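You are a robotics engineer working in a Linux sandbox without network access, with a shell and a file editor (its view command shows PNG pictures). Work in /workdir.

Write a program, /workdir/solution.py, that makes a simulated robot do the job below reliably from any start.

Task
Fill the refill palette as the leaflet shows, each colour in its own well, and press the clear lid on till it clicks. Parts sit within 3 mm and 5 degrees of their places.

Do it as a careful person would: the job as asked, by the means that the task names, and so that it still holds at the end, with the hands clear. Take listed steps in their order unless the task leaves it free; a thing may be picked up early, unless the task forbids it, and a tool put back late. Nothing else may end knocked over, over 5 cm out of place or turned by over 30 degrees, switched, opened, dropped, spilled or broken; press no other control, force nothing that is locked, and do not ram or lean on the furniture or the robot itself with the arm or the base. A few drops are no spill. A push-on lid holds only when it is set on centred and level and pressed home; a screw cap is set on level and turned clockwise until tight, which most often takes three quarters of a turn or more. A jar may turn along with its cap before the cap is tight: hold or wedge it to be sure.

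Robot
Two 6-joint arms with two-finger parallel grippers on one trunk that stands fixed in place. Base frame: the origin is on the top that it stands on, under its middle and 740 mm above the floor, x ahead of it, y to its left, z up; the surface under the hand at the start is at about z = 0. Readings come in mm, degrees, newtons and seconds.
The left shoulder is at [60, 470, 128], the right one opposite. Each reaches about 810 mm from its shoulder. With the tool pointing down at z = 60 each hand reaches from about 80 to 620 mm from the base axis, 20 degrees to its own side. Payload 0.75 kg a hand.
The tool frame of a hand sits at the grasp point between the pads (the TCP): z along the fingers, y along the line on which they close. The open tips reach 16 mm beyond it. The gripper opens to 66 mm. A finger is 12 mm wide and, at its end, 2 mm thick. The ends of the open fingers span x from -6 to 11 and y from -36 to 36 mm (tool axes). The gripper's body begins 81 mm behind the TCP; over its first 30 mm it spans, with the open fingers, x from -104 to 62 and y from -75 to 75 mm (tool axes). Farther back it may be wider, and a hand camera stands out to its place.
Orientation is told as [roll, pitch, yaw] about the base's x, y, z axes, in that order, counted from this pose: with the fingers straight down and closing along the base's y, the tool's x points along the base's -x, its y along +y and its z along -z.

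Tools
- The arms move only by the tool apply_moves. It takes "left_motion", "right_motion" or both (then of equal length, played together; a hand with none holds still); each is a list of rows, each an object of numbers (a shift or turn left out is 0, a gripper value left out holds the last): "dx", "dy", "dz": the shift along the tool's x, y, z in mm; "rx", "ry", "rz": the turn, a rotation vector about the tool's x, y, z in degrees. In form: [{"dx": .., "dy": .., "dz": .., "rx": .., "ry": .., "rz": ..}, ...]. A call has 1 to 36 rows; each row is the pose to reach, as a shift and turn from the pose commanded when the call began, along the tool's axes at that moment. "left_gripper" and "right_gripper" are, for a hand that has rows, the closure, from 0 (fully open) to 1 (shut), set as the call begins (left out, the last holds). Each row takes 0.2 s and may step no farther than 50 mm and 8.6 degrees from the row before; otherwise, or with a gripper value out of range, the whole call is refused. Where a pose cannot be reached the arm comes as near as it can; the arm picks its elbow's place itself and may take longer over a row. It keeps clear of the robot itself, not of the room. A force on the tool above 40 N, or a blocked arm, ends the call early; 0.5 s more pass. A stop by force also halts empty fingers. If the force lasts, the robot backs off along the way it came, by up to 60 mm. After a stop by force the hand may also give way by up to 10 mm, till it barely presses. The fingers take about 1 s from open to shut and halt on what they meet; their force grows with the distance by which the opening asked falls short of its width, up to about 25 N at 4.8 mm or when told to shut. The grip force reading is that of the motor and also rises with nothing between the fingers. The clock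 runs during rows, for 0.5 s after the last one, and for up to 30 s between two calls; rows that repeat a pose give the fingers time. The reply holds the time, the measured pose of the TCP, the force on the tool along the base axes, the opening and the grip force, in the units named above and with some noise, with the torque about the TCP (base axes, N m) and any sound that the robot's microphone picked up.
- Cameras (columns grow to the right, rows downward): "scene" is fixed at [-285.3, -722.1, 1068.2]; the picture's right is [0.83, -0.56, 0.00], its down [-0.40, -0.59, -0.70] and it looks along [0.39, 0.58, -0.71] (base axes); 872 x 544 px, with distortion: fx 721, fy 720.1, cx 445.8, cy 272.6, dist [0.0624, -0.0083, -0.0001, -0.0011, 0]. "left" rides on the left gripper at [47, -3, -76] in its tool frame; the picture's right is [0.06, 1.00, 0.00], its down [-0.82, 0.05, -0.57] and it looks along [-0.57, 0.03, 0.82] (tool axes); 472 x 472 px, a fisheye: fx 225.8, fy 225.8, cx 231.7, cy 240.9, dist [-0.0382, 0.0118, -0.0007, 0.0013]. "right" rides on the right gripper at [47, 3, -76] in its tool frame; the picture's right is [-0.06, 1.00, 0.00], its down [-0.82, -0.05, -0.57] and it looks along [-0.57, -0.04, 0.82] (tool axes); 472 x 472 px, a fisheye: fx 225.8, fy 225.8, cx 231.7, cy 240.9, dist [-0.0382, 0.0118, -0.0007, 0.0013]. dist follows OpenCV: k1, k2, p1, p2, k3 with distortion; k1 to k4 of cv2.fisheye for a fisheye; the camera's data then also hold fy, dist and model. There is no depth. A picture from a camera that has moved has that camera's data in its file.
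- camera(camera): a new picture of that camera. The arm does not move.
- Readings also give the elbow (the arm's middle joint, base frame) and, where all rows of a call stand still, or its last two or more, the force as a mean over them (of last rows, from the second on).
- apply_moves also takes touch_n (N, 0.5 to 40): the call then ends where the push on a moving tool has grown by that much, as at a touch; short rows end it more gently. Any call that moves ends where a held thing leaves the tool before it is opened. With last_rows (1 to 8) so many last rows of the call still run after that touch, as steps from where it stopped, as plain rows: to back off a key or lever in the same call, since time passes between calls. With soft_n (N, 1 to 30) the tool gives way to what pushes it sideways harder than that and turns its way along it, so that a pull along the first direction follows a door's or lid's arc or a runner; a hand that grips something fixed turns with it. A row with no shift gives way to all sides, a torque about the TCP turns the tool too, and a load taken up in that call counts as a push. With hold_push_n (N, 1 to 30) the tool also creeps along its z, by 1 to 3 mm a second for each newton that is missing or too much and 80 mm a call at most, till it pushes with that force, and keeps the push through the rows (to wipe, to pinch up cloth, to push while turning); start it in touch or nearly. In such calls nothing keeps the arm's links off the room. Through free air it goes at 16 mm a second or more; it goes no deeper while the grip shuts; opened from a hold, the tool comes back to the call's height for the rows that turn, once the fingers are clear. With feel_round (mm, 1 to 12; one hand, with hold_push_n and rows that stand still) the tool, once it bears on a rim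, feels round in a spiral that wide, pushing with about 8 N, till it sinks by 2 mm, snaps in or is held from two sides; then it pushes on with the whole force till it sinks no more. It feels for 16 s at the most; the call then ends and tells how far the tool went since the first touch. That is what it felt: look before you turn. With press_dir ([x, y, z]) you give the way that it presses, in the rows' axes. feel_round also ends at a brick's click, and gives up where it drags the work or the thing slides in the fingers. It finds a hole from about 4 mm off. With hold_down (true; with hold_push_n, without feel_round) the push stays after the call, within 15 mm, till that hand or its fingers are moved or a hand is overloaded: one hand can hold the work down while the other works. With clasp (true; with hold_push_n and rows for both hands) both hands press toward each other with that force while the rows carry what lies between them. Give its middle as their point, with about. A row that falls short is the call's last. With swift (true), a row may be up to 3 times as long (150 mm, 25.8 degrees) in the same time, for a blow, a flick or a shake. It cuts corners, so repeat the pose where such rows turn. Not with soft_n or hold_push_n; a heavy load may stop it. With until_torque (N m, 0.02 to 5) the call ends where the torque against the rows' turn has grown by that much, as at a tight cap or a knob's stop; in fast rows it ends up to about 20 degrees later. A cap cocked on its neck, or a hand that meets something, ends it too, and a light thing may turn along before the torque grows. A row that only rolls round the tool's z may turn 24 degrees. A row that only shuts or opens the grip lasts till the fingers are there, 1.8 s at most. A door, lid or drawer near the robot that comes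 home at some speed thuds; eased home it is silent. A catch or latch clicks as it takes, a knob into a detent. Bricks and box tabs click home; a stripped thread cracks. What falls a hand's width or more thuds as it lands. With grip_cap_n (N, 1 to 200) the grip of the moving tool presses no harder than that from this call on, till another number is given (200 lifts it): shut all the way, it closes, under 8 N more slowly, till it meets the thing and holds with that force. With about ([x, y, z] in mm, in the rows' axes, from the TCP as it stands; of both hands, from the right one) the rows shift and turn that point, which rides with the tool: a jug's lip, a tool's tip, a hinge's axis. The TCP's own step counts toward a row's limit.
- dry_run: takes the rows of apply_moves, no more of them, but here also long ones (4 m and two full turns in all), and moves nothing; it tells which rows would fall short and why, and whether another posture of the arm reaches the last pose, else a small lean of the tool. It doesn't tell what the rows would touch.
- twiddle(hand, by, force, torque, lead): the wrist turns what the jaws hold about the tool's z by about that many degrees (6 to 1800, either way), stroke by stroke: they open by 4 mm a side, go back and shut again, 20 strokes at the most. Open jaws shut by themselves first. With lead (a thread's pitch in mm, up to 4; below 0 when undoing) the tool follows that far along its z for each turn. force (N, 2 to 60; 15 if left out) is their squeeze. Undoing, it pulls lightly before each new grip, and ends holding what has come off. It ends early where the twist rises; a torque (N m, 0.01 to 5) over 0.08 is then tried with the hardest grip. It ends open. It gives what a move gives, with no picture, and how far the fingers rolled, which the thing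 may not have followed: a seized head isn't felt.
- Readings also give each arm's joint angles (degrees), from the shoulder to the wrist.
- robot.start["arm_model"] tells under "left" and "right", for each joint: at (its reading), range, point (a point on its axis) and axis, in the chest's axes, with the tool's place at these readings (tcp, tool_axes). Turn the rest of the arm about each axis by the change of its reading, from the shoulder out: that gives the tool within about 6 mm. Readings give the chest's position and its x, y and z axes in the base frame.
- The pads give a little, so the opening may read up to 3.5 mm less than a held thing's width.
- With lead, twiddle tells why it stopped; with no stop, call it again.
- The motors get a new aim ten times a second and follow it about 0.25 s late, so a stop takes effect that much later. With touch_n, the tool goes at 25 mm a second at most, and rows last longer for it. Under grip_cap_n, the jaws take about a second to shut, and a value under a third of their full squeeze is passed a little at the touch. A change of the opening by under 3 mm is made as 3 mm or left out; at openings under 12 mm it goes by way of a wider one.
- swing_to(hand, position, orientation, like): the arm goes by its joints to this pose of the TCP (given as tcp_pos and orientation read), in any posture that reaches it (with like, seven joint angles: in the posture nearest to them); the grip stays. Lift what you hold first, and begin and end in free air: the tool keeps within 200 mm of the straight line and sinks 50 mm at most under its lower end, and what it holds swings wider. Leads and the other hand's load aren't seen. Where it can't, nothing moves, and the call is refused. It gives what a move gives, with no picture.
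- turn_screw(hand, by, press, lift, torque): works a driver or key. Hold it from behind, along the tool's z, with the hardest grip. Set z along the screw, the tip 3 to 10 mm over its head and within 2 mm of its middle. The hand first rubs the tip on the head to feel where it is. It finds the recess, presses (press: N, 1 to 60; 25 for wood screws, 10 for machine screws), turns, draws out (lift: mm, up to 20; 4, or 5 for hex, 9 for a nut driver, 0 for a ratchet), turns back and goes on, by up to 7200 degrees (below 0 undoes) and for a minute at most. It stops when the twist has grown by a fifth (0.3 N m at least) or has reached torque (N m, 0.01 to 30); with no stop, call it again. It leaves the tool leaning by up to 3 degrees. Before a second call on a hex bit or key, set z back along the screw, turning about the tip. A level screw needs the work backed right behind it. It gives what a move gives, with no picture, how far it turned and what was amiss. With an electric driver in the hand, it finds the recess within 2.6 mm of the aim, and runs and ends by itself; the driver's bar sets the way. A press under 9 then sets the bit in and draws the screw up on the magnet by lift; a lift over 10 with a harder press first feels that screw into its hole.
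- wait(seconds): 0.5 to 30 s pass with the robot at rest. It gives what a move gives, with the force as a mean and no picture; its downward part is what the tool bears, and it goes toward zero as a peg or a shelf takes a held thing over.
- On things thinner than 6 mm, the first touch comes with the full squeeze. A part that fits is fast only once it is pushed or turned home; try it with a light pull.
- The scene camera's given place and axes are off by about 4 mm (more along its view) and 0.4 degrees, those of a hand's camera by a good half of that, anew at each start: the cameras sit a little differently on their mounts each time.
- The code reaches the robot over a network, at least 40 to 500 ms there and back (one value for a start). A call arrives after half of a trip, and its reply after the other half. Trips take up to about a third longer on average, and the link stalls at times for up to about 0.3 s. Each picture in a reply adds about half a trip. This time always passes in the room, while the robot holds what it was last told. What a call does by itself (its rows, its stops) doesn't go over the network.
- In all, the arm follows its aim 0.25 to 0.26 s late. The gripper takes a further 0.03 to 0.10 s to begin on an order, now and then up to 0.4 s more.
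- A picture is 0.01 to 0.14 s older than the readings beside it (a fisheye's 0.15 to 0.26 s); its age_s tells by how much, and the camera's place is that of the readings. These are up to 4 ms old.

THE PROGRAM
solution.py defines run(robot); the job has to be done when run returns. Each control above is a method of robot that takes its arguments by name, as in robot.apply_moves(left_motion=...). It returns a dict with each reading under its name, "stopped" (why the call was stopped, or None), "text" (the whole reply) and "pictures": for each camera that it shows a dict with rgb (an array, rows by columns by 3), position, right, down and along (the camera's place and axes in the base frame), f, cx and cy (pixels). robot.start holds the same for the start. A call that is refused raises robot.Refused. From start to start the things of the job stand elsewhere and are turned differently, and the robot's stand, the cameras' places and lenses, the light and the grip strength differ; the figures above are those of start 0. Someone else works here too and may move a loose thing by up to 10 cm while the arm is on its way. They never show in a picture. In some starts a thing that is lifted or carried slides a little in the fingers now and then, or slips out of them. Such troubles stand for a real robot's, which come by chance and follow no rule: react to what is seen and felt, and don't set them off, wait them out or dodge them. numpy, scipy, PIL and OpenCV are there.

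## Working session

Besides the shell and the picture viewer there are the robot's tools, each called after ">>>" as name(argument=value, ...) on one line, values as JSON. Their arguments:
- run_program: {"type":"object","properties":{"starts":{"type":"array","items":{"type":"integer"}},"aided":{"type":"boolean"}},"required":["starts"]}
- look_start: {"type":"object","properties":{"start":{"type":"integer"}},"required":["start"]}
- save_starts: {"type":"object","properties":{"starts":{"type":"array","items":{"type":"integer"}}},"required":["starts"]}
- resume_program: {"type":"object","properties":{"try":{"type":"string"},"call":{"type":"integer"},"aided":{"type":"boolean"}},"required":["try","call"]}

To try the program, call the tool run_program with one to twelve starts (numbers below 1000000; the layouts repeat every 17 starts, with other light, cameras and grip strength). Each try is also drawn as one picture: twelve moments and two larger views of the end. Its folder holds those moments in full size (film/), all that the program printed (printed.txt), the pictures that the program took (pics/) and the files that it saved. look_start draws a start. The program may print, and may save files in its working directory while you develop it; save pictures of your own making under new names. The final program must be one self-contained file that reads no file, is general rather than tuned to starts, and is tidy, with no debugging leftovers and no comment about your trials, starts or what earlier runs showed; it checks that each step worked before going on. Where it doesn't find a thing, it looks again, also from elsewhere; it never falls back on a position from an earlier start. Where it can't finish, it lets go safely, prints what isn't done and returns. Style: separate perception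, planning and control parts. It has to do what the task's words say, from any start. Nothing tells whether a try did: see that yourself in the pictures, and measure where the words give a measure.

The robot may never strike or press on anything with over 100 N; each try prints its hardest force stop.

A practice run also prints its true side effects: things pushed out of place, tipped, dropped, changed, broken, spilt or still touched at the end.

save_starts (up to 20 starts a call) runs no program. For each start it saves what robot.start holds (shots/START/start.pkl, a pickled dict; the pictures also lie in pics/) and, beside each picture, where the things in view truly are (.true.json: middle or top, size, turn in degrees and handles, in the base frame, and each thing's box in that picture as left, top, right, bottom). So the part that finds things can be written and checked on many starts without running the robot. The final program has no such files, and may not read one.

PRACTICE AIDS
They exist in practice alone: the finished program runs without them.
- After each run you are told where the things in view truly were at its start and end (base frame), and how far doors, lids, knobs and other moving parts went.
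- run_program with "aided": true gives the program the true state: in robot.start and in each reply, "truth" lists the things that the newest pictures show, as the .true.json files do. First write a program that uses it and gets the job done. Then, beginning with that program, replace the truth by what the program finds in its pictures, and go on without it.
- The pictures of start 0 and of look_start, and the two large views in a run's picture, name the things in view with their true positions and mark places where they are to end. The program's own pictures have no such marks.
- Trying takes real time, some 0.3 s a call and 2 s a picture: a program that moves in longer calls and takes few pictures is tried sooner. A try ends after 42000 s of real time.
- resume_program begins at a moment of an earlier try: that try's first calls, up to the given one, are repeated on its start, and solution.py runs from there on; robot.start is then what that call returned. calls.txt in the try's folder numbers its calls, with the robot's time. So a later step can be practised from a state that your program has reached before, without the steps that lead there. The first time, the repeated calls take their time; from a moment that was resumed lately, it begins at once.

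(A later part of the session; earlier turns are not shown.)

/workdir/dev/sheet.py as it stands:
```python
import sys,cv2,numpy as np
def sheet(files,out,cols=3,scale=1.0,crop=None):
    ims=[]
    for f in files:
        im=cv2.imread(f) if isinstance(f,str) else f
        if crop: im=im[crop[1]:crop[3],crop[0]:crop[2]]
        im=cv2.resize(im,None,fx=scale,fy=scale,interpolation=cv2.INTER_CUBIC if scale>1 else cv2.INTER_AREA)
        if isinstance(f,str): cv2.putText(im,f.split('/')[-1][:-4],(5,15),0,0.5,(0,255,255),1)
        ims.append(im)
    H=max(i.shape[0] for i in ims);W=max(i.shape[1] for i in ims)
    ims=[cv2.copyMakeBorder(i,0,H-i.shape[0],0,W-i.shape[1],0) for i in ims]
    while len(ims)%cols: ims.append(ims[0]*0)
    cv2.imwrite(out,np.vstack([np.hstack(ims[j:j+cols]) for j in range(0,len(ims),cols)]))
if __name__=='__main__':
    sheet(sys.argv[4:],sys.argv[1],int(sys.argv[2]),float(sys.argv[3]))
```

View /workdir/tmp/a.png

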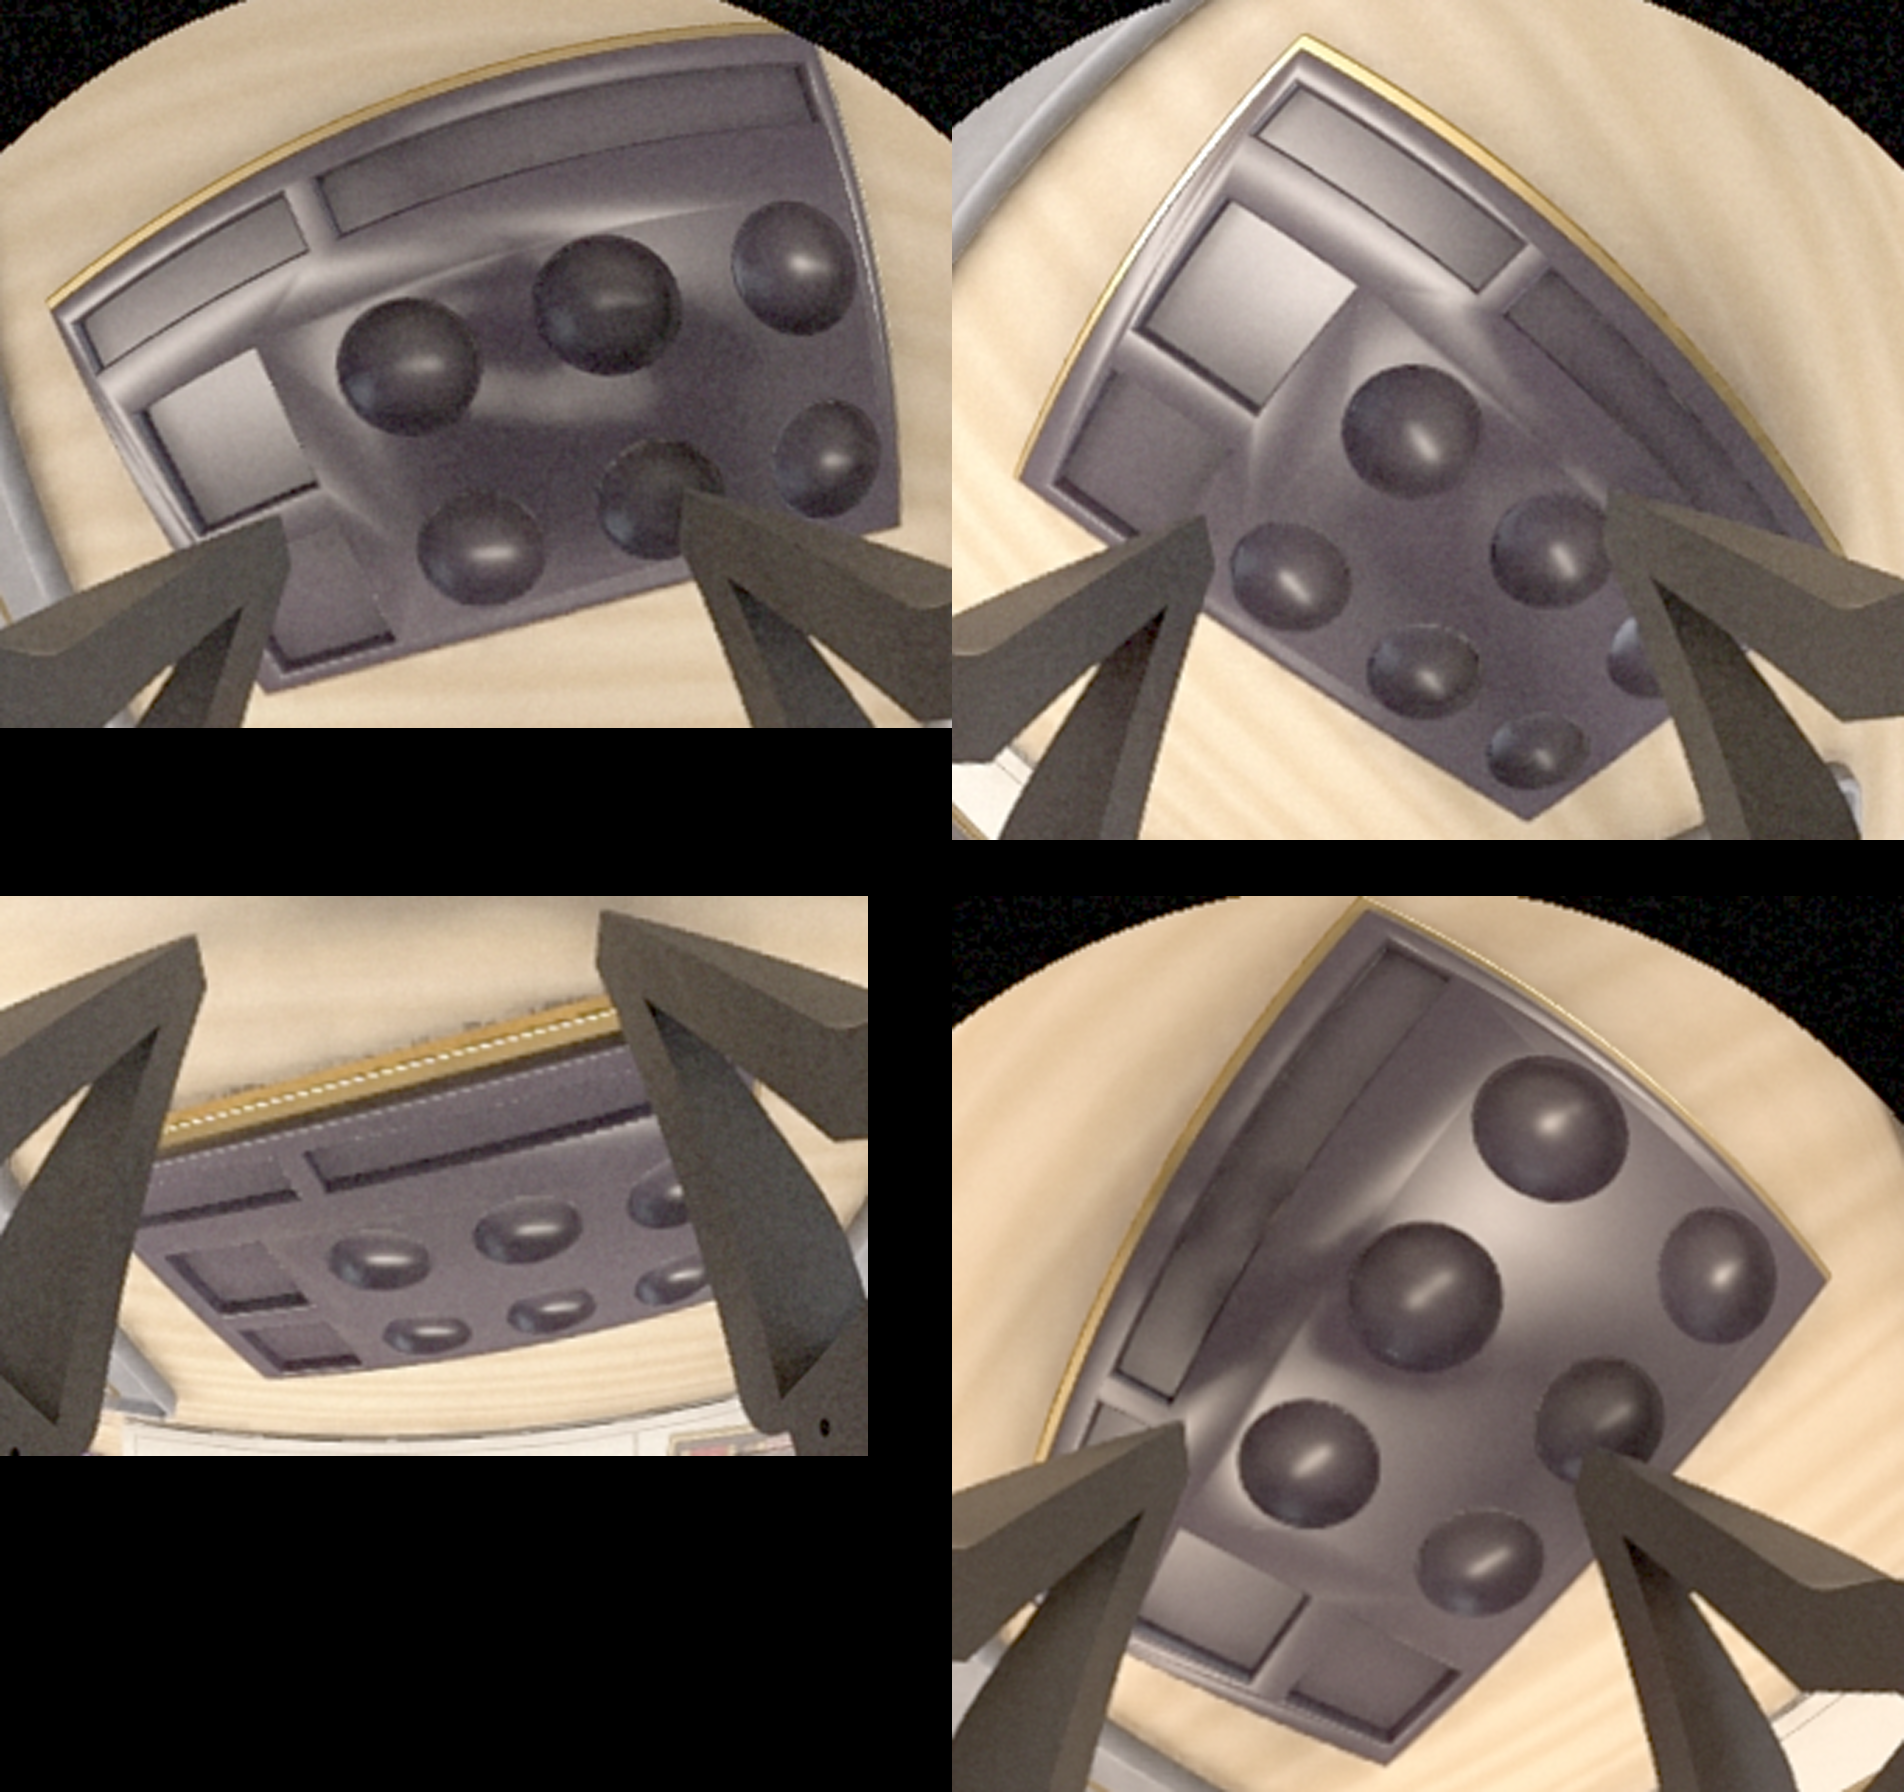

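View /workdir/tmp/b.png

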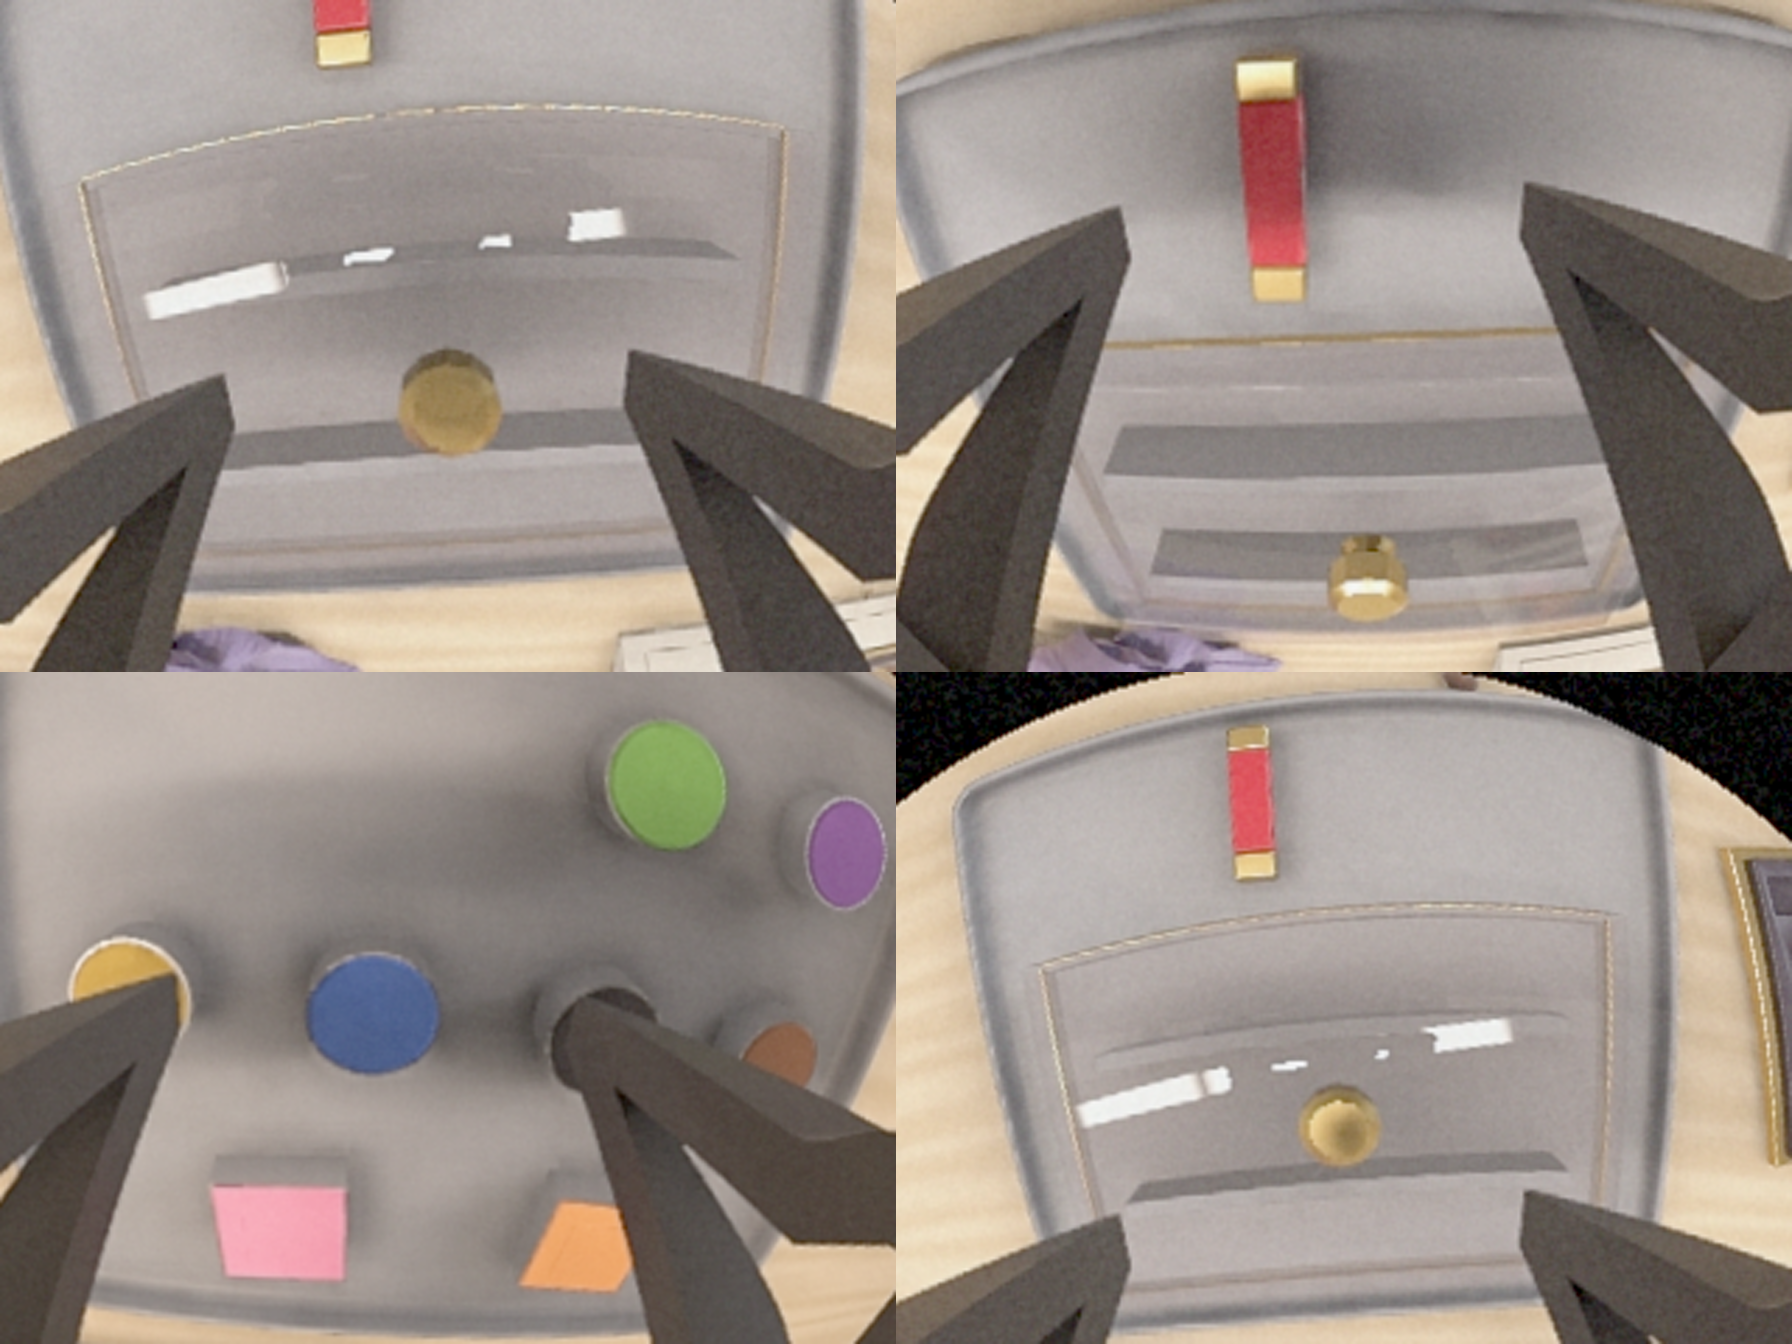

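```bash
cd /workdir/dev; cat > cam0.py <<'EOF'
import numpy as np, cv2, pickle
from scipy.spatial.transform import Rotation as Rot
from scipy.optimize import least_squares
from scipy.ndimage import map_coordinates, gaussian_filter
class Cam:
    def __init__(s,p):
        s.rgb=p['rgb']; s.f=np.array([p['f'],p.get('fy',p['f'])]); s.c=np.array([p['cx'],p['cy']]); s.k=np.array(p['dist']); s.fish=p['model']=='fisheye'
        R=np.array([p['right'],p['down'],p['along']]).T; u,_,v=np.linalg.svd(R); s.T=np.eye(4); s.T[:3,:3]=u@v; s.T[:3,3]=p['position']
    def proj(s,P):
        P=np.asarray(P,float)
        if s.fish:
            r=np.hypot(P[...,0],P[...,1])+1e-12; t=np.arctan2(r,P[...,2]); t2=t*t; k=s.k
            return P[...,:2]*(t*(1+t2*(k[0]+t2*(k[1]+t2*(k[2]+t2*k[3]))))/r)[...,None]*s.f+s.c
        x=P[...,0]/P[...,2];y=P[...,1]/P[...,2];r2=x*x+y*y;k=s.k;g=1+r2*(k[0]+r2*(k[1]+r2*k[4]))
        return np.stack([x*g+2*k[2]*x*y+k[3]*(r2+2*x*x),y*g+k[2]*(r2+2*y*y)+2*k[3]*x*y],-1)*s.f+s.c
    def ray(s,uv):
        q=(np.asarray(uv,float)-s.c)/s.f
        if s.fish:
            d=np.linalg.norm(q,axis=-1)+1e-12;t=d.copy();k=s.k
            for _ in range(8):
                t2=t*t;t=d/(1+t2*(k[0]+t2*(k[1]+t2*(k[2]+t2*k[3]))))
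            return np.concatenate([q*(np.sin(t)/d)[...,None],np.cos(t)[...,None]],-1)
        x=q.copy()
        for _ in range(8): x=x+(q-(s.proj(np.concatenate([x,np.ones_like(x[...,:1])],-1))-s.c)/s.f)
        v=np.concatenate([x,np.ones_like(x[...,:1])],-1); return v/np.linalg.norm(v,axis=-1,keepdims=True)
def tf(T,P): return np.asarray(P,float)@T[:3,:3].T+T[:3,3]
def inv(T): return np.linalg.inv(T)
def planar(x,y,yaw,z=0):
    T=np.eye(4);T[:3,:3]=Rot.from_euler('z',yaw,degrees=True).as_matrix();T[:3,3]=x,y,z;return T
def se3(v):
    T=np.eye(4);T[:3,:3]=Rot.from_rotvec(v[3:],degrees=True).as_matrix();T[:3,3]=v[:3];return T
def vec(T): return np.r_[T[:3,3],Rot.from_matrix(T[:3,:3]).as_rotvec(degrees=True)]
def rect(cam,Tco,z,hx,hy,res):
    xs=np.arange(-hx,hx+1e-6,res);ys=np.arange(hy,-hy-1e-6,-res);X,Y=np.meshgrid(xs,ys)
    uv=cam.proj(tf(Tco,np.stack([X,Y,np.full_like(X,z)],-1))).astype(np.float32)
    return cv2.remap(cam.rgb,uv[...,0],uv[...,1],cv2.INTER_CUBIC)
R0=np.diag([-1.,1,-1])
def toolT(rep,h):
    T=np.eye(4);T[:3,:3]=Rot.from_euler('xyz',rep[h+'_orientation'],degrees=True).as_matrix()@R0;T[:3,3]=rep[h+'_tcp_pos'];return T
def gam(im,g=0.55): return (255*(im/255.)**g).astype(np.uint8)
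EOF
cat > t1.py <<'EOF'
from cam0 import *
L=pickle.load(open('../runs/003_start1/log.pkl','rb'))
ims=[]
P=planar(252,33,-76)
last=None
for i,(n,kw,r) in enumerate(L):
    if n=='camera':
        h=kw['camera']; c=Cam(r['pictures'][h])
        if i==3: print(r.keys())
        if h!='scene':
            print(i,h,np.round(vec(inv(toolT(last,h))@c.T),2), r['pictures'][h]['age_s'])
        if i in (3,6,8,12,27,29,31,30,32,33):
            ims.append(gam(rect(c,inv(c.T)@P,14,100,75,0.33))[...,::-1])
    else: last=r
from sheet import sheet
sheet(ims,'../tmp/a.png',3,1)
EOF
python3 t1.py
```

```text
dict_keys(['stopped', 'text', 'taken', 'truth', 'pictures'])
3 right [ 46.98   3.22 -75.17 -26.81 -28.59  90.34] 0.163
6 right [ 46.93   2.85 -75.02 -26.85 -28.48  90.26] 0.174
8 right [ 47.15   2.91 -75.7  -26.8  -28.45  90.22] 0.171
10 right [ 46.89   2.88 -75.28 -26.93 -28.53  90.32] 0.183
12 right [ 46.91   2.79 -75.4  -26.79 -28.57  90.24] 0.183
14 right [ 47.25   3.22 -75.23 -26.91 -28.55  90.29] 0.158
16 right [ 46.8    3.06 -75.13 -26.81 -28.5   90.27] 0.164
18 right [ 47.18   3.16 -75.01 -26.86 -28.53  90.22] 0.174
20 right [ 47.06   2.85 -74.82 -26.88 -28.59  90.23] 0.17
22 right [ 47.     2.65 -75.02 -26.87 -28.57  90.33] 0.177
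25 left [ 46.27  -2.98 -73.98 -28.06 -26.46  83.72] 0.162
27 left [ 46.57  -2.75 -74.19 -27.99 -26.47  83.68] 0.192
29 left [ 46.28  -2.58 -74.42 -28.04 -26.44  83.74] 0.191
31 left [ 46.89  -2.27 -74.48 -28.07 -26.54  83.67] 0.187
```

View /workdir/tmp/a.png

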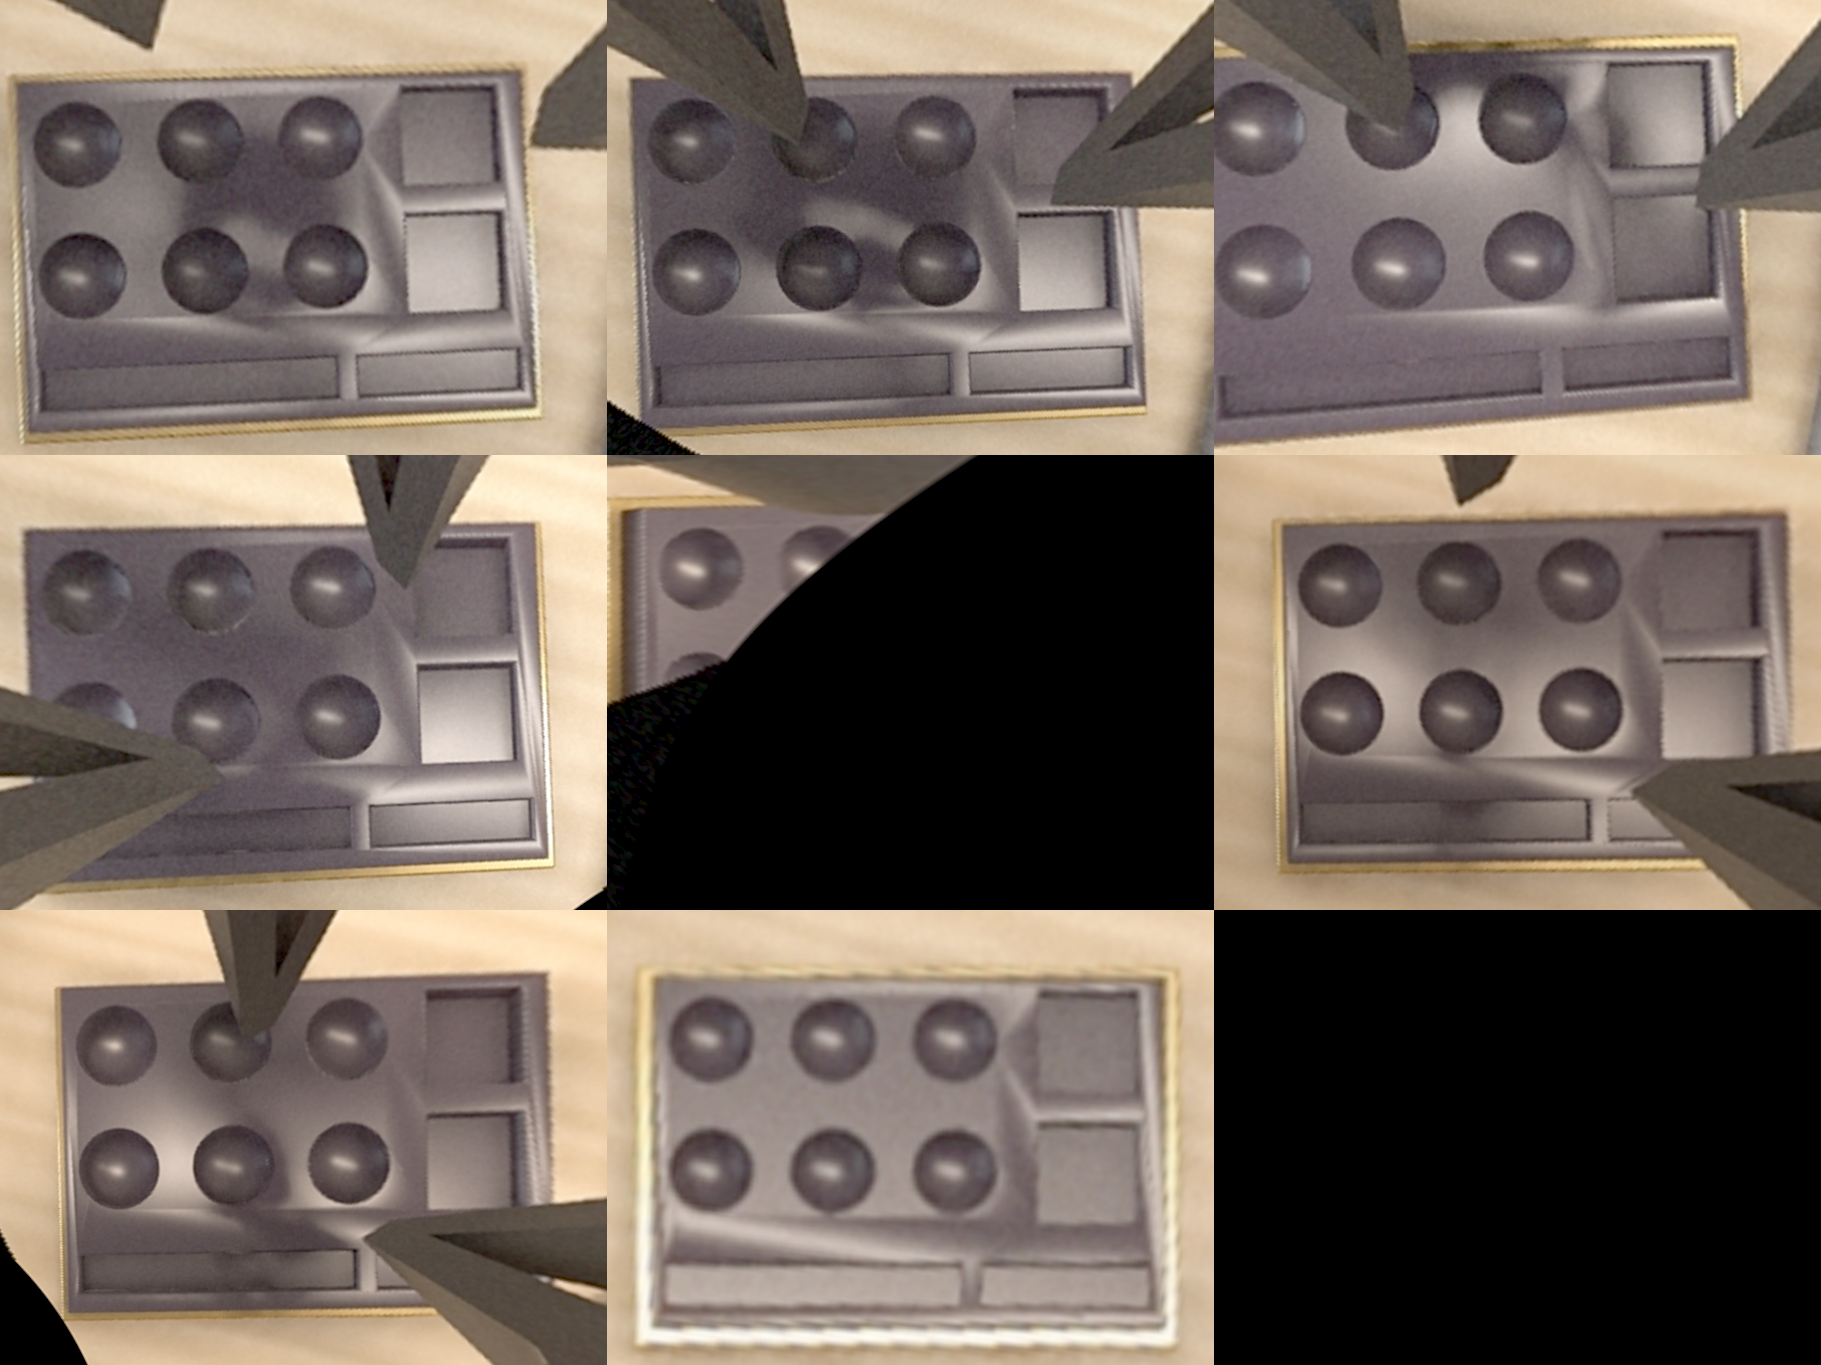

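```bash
cd /workdir/dev; cat > t2.py <<'EOF'
from cam0 import *
import sys
from sheet import sheet
L=pickle.load(open('../runs/003_start1/log.pkl','rb'))
P=planar(252,33,-76)
names=['a','b','hb','r','x0','x1','x2','y0','y1','sx','sy0','sy1','sh','ly','lh','l0','l1','g0','g1']
G=dict(a=85,b=58,hb=8,r=13.7,x0=-65,x1=-25,x2=15,y0=39,y1=-4,sx=59,sy0=38,sy1=-4,sh=16.7,ly=-44,lh=6.7,l0=-80,l1=18,g0=24,g1=80)
def seg(p,q,n,m=0.1):
    t=np.linspace(m,1-m,n)[:,None];p=np.array(p,float);q=np.array(q,float);d=(q-p)/np.linalg.norm(q-p)
    return p+(q-p)*t,np.tile([d[1],-d[0],0],(n,1))
def box(x0,x1,y0,y1,z,nx,ny,m=0.1):
    c=[(x0,y0,z),(x1,y0,z),(x1,y1,z),(x0,y1,z)]
    S=[seg(c[i],c[(i+1)%4],(nx,ny)[i%2],m) for i in range(4)]
    return np.vstack([s[0] for s in S]),np.vstack([s[1] for s in S])
def model(G,C):
    out=[]
    p,n=box(-G['a'],G['a'],-G['b'],G['b'],14,40,28,0.03); side=((C-p)*n).sum(1)>0; p[side,2]=G['hb']; out.append((p,n,0))
    p,n=box(-90,90,-63,63,G['hb'],40,28,0.03); side=((C-p)*n).sum(1)>0; p[side,2]=0; out.append((p,n,1))
    t=np.linspace(0,2*np.pi,32,endpoint=False);n=np.stack([np.cos(t),np.sin(t),0*t],1)
    for x in ('x0','x1','x2'):
        for y in ('y0','y1'): out.append((np.array([G[x],G[y],14])+n*G['r'],n,2))
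    for y in ('sy0','sy1'): out.append((*box(G['sx']-G['sh'],G['sx']+G['sh'],G[y]-G['sh'],G[y]+G['sh'],14,8,8),3))
    out.append((*box(G['l0'],G['l1'],G['ly']-G['lh'],G['ly']+G['lh'],14,20,3,.2),3))
    out.append((*box(G['g0'],G['g1'],G['ly']-G['lh'],G['ly']+G['lh'],14,12,3,.2),3))
    return np.vstack([o[0] for o in out]),np.vstack([o[1] for o in out]),np.concatenate([[o[2]]*len(o[0]) for o in out])
def fmask(h):
    ims=[r['pictures'][h]['rgb'] for n,kw,r in L if n=='camera' and kw['camera']==h]+[L[0][2]['pictures'][h]['rgb']]
    m=cv2.GaussianBlur(np.max(ims,0).max(2),(0,0),1)<70
    return cv2.dilate(m.astype(np.uint8),np.ones((9,9)))>0
M={h:fmask(h) for h in ('left','right')}
def measure(c,T,G,rng,mask):
    C=inv(T)[:3,3];p,n,k=model(G,C)
    t=np.cross([0,0,1],n)
    u=c.proj(tf(T,p));d=c.proj(tf(T,p+t*0.1))-u;d/=np.linalg.norm(d,axis=1,keepdims=True);nn=np.stack([d[:,1],-d[:,0]],1)
    nn*=np.sign(((c.proj(tf(T,p+n*.1))-u)*nn).sum(1))[:,None]
    s=np.arange(-rng-1,rng+1.01,0.25)
    prof=0
    for o in (-1,0,1):
        q=u[:,None]+nn[:,None]*s[None,:,None]+d[:,None]*o
        prof=prof+np.stack([map_coordinates(c.img[...,j],[q[...,1],q[...,0]],order=1,mode='nearest') for j in range(3)],-1)/3
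    g=prof[:,4:]-prof[:,:-4];s=s[2:-2]
    sc=g.mean(2)
    sc=np.where((k==0)[:,None],g[...,0],sc)
    sc=np.where((k==1)[:,None],g[...,2],sc)
    if rng>6: sc=np.where((k==1)[:,None],0,sc)
    j=np.clip(sc.argmax(1),1,len(s)-2);i=np.arange(len(j));a,b,cc=sc[i,j-1],sc[i,j],sc[i,j+1]
    off=s[j]+0.25*np.clip(0.5*(a-cc)/(a-2*b+cc-1e-9),-1,1)
    e=u+nn*off[:,None]
    ok=(b>2.0)&(np.abs(off)<rng)
    for w in (u,e):
        ui=np.clip(np.round(w).astype(int),0,471);ok&=~mask[ui[:,1],ui[:,0]]
    if rng>6: ok&=k==0
    # ledge visible only
    back=((C-p)*n).sum(1); ok&=~((k==1)&(back<0)&(-back/(C[2]-14)*(14-G['hb'])>90-G['a']-1.5))
    far=back<0
    ok&=~((k==3)&~far)
    return e,nn,ok,k
V=[]
for i,(n,kw,r) in enumerate(L):
    if n=='camera' and i in (3,6,8,10,12,14,16,29,31):
        h=kw['camera'];c=Cam(r['pictures'][h]);c.img=cv2.GaussianBlur(c.rgb.astype(np.float32),(0,0),0.6);c.h=h;c.i=i
        T=inv(c.T)@P
        for rng in (35,25,15,8,4,3,3):
            e,nn,ok,k=measure(c,T,G,rng,M[h]);p,_,_=model(G,inv(T)[:3,3])
            f=lambda v:np.r_[((c.proj(tf(se3(v)@T,p))-e)*nn).sum(1)[ok],v*0.1]
            T=se3(least_squares(f,np.zeros(6),loss='cauchy',f_scale=max(.7,rng/3)).x)@T
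        V.append([c,T])
for rng in (4,3,2,2):
    ms=[measure(c,T,G,rng,M[c.h]) for c,T in V]
    def f(x):
        g=dict(zip(names,x));o=[]
        for j,((c,T),(e,nn,ok,k)) in enumerate(zip(V,ms)):
            p,_,_=model(g,inv(T)[:3,3]);o.append(((c.proj(tf(se3(x[len(names)+6*j:][:6])@T,p))-e)*nn).sum(1)[ok])
        return np.concatenate(o)
    s=least_squares(f,np.r_[[G[n] for n in names],np.zeros(6*len(V))],loss='cauchy',f_scale=0.4)
    G=dict(zip(names,s.x))
    for j in range(len(V)): V[j][1]=se3(s.x[len(names)+6*j:][:6])@V[j][1]
    print({k:round(float(v),2) for k,v in G.items()},np.median(np.abs(s.fun)))
ims=[]
for c,T in V:
    print(c.i,c.h,'read-true cam',np.round(vec(inv(P@inv(T))@c.T),2))
    im=cv2.resize(gam(c.rgb)[...,::-1],None,fx=2,fy=2,interpolation=cv2.INTER_CUBIC)
    e,nn,ok,k=measure(c,T,G,2,M[c.h]);p,_,_=model(G,inv(T)[:3,3]);u=c.proj(tf(T,p))
    res=((u-e)*nn).sum(1); print('   ',[ (int((ok&(k==j)).sum()),round(float(np.median(res[ok&(k==j)])),2)) for j in range(4) if (ok&(k==j)).any()])
    for a,o in zip(u,ok): cv2.circle(im,tuple(int(x) for x in (a*2+.5)*16),16,(0,255,0) if o else (0,0,255),-1,cv2.LINE_AA,4)
    ims.append(im[:720,100:820])
sheet(ims,'../tmp/a.png',3,.9)
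sheet([gam(rect(c,T,14,95,68,0.2))[...,::-1] for c,T in V[:2]+V[4:5]+V[7:8]],'../tmp/b.png',2,1)
pickle.dump([(c.i,T) for c,T in V],open('t2.pkl','wb'))
EOF
time python3 t2.py
```

```text
{'a': 84.96, 'b': 57.73, 'hb': 5.99, 'r': 14.23, 'x0': -65.3, 'x1': -25.09, 'x2': 15.13, 'y0': 36.38, 'y1': -6.84, 'sx': 59.07, 'sy0': 35.8, 'sy1': -7.01, 'sh': 17.17, 'ly': -44.0, 'lh': 7.2, 'l0': -80.51, 'l1': 17.66, 'g0': 23.91, 'g1': 79.6} 0.2155477273888975
{'a': 84.78, 'b': 57.72, 'hb': 6.09, 'r': 14.25, 'x0': -65.19, 'x1': -24.98, 'x2': 15.22, 'y0': 36.32, 'y1': -6.93, 'sx': 59.09, 'sy0': 35.51, 'sy1': -7.06, 'sh': 17.15, 'ly': -43.94, 'lh': 7.26, 'l0': -80.32, 'l1': 18.4, 'g0': 23.92, 'g1': 80.26} 0.18673662562562252
{'a': 84.85, 'b': 57.76, 'hb': 6.7, 'r': 14.27, 'x0': -65.21, 'x1': -24.98, 'x2': 15.25, 'y0': 36.32, 'y1': -6.96, 'sx': 59.01, 'sy0': 35.5, 'sy1': -7.06, 'sh': 17.17, 'ly': -43.95, 'lh': 7.31, 'l0': -80.32, 'l1': 18.47, 'g0': 23.94, 'g1': 80.35} 0.1899734711113975
{'a': 84.72, 'b': 57.67, 'hb': 6.41, 'r': 14.24, 'x0': -65.13, 'x1': -24.95, 'x2': 15.21, 'y0': 36.28, 'y1': -6.92, 'sx': 58.88, 'sy0': 35.44, 'sy1': -7.02, 'sh': 17.15, 'ly': -43.96, 'lh': 7.22, 'l0': -80.25, 'l1': 18.46, 'g0': 23.88, 'g1': 80.24} 0.19124329379799518
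3 right read-true cam [-1.15 -4.41 -2.15  1.17  2.78 -0.84]
    [(132, 0.06), (93, -0.02), (187, 0.02), (74, -0.13)]
6 right read-true cam [-1.03 -4.34 -1.48  1.18  2.6  -0.66]
    [(109, 0.02), (37, 0.08), (175, 0.02), (62, -0.03)]
8 right read-true cam [ 1.36  0.88 -8.35  1.33  4.24 -1.76]
    [(113, -0.12), (25, -0.18), (172, -0.04), (74, 1.05)]
10 right read-true cam [ -5.4  -10.09   7.32   1.86   1.5   -1.19]
    [(65, -0.02), (152, -0.06), (60, 0.24)]
12 right read-true cam [ 0.87 -3.97  0.11 -1.28  2.66 -0.99]
    [(110, 0.0), (50, 0.04), (151, 0.05), (60, -0.01)]
14 right read-true cam [-7.06 -4.52 -7.16  2.01  4.19 -0.94]
    [(74, -0.07), (21, -0.01), (91, -0.03), (20, 0.3)]
16 right read-true cam [-27.35  -4.12   9.98   0.2    8.11  -0.72]
    [(70, 0.0), (21, -0.73), (69, 0.01), (55, 0.21)]
29 left read-true cam [-5.08 -0.71  3.67 -1.02  0.16 -0.91]
    [(116, -0.01), (53, -0.13), (191, 0.08), (60, -0.06)]
31 left read-true cam [-2.17 -4.09  5.4  -0.93  0.32 -1.17]
    [(108, 0.03), (59, 0.24), (183, -0.03), (57, 0.06)]
real	0m31.066s
user	0m39.610s
sys	0m0.231s
```

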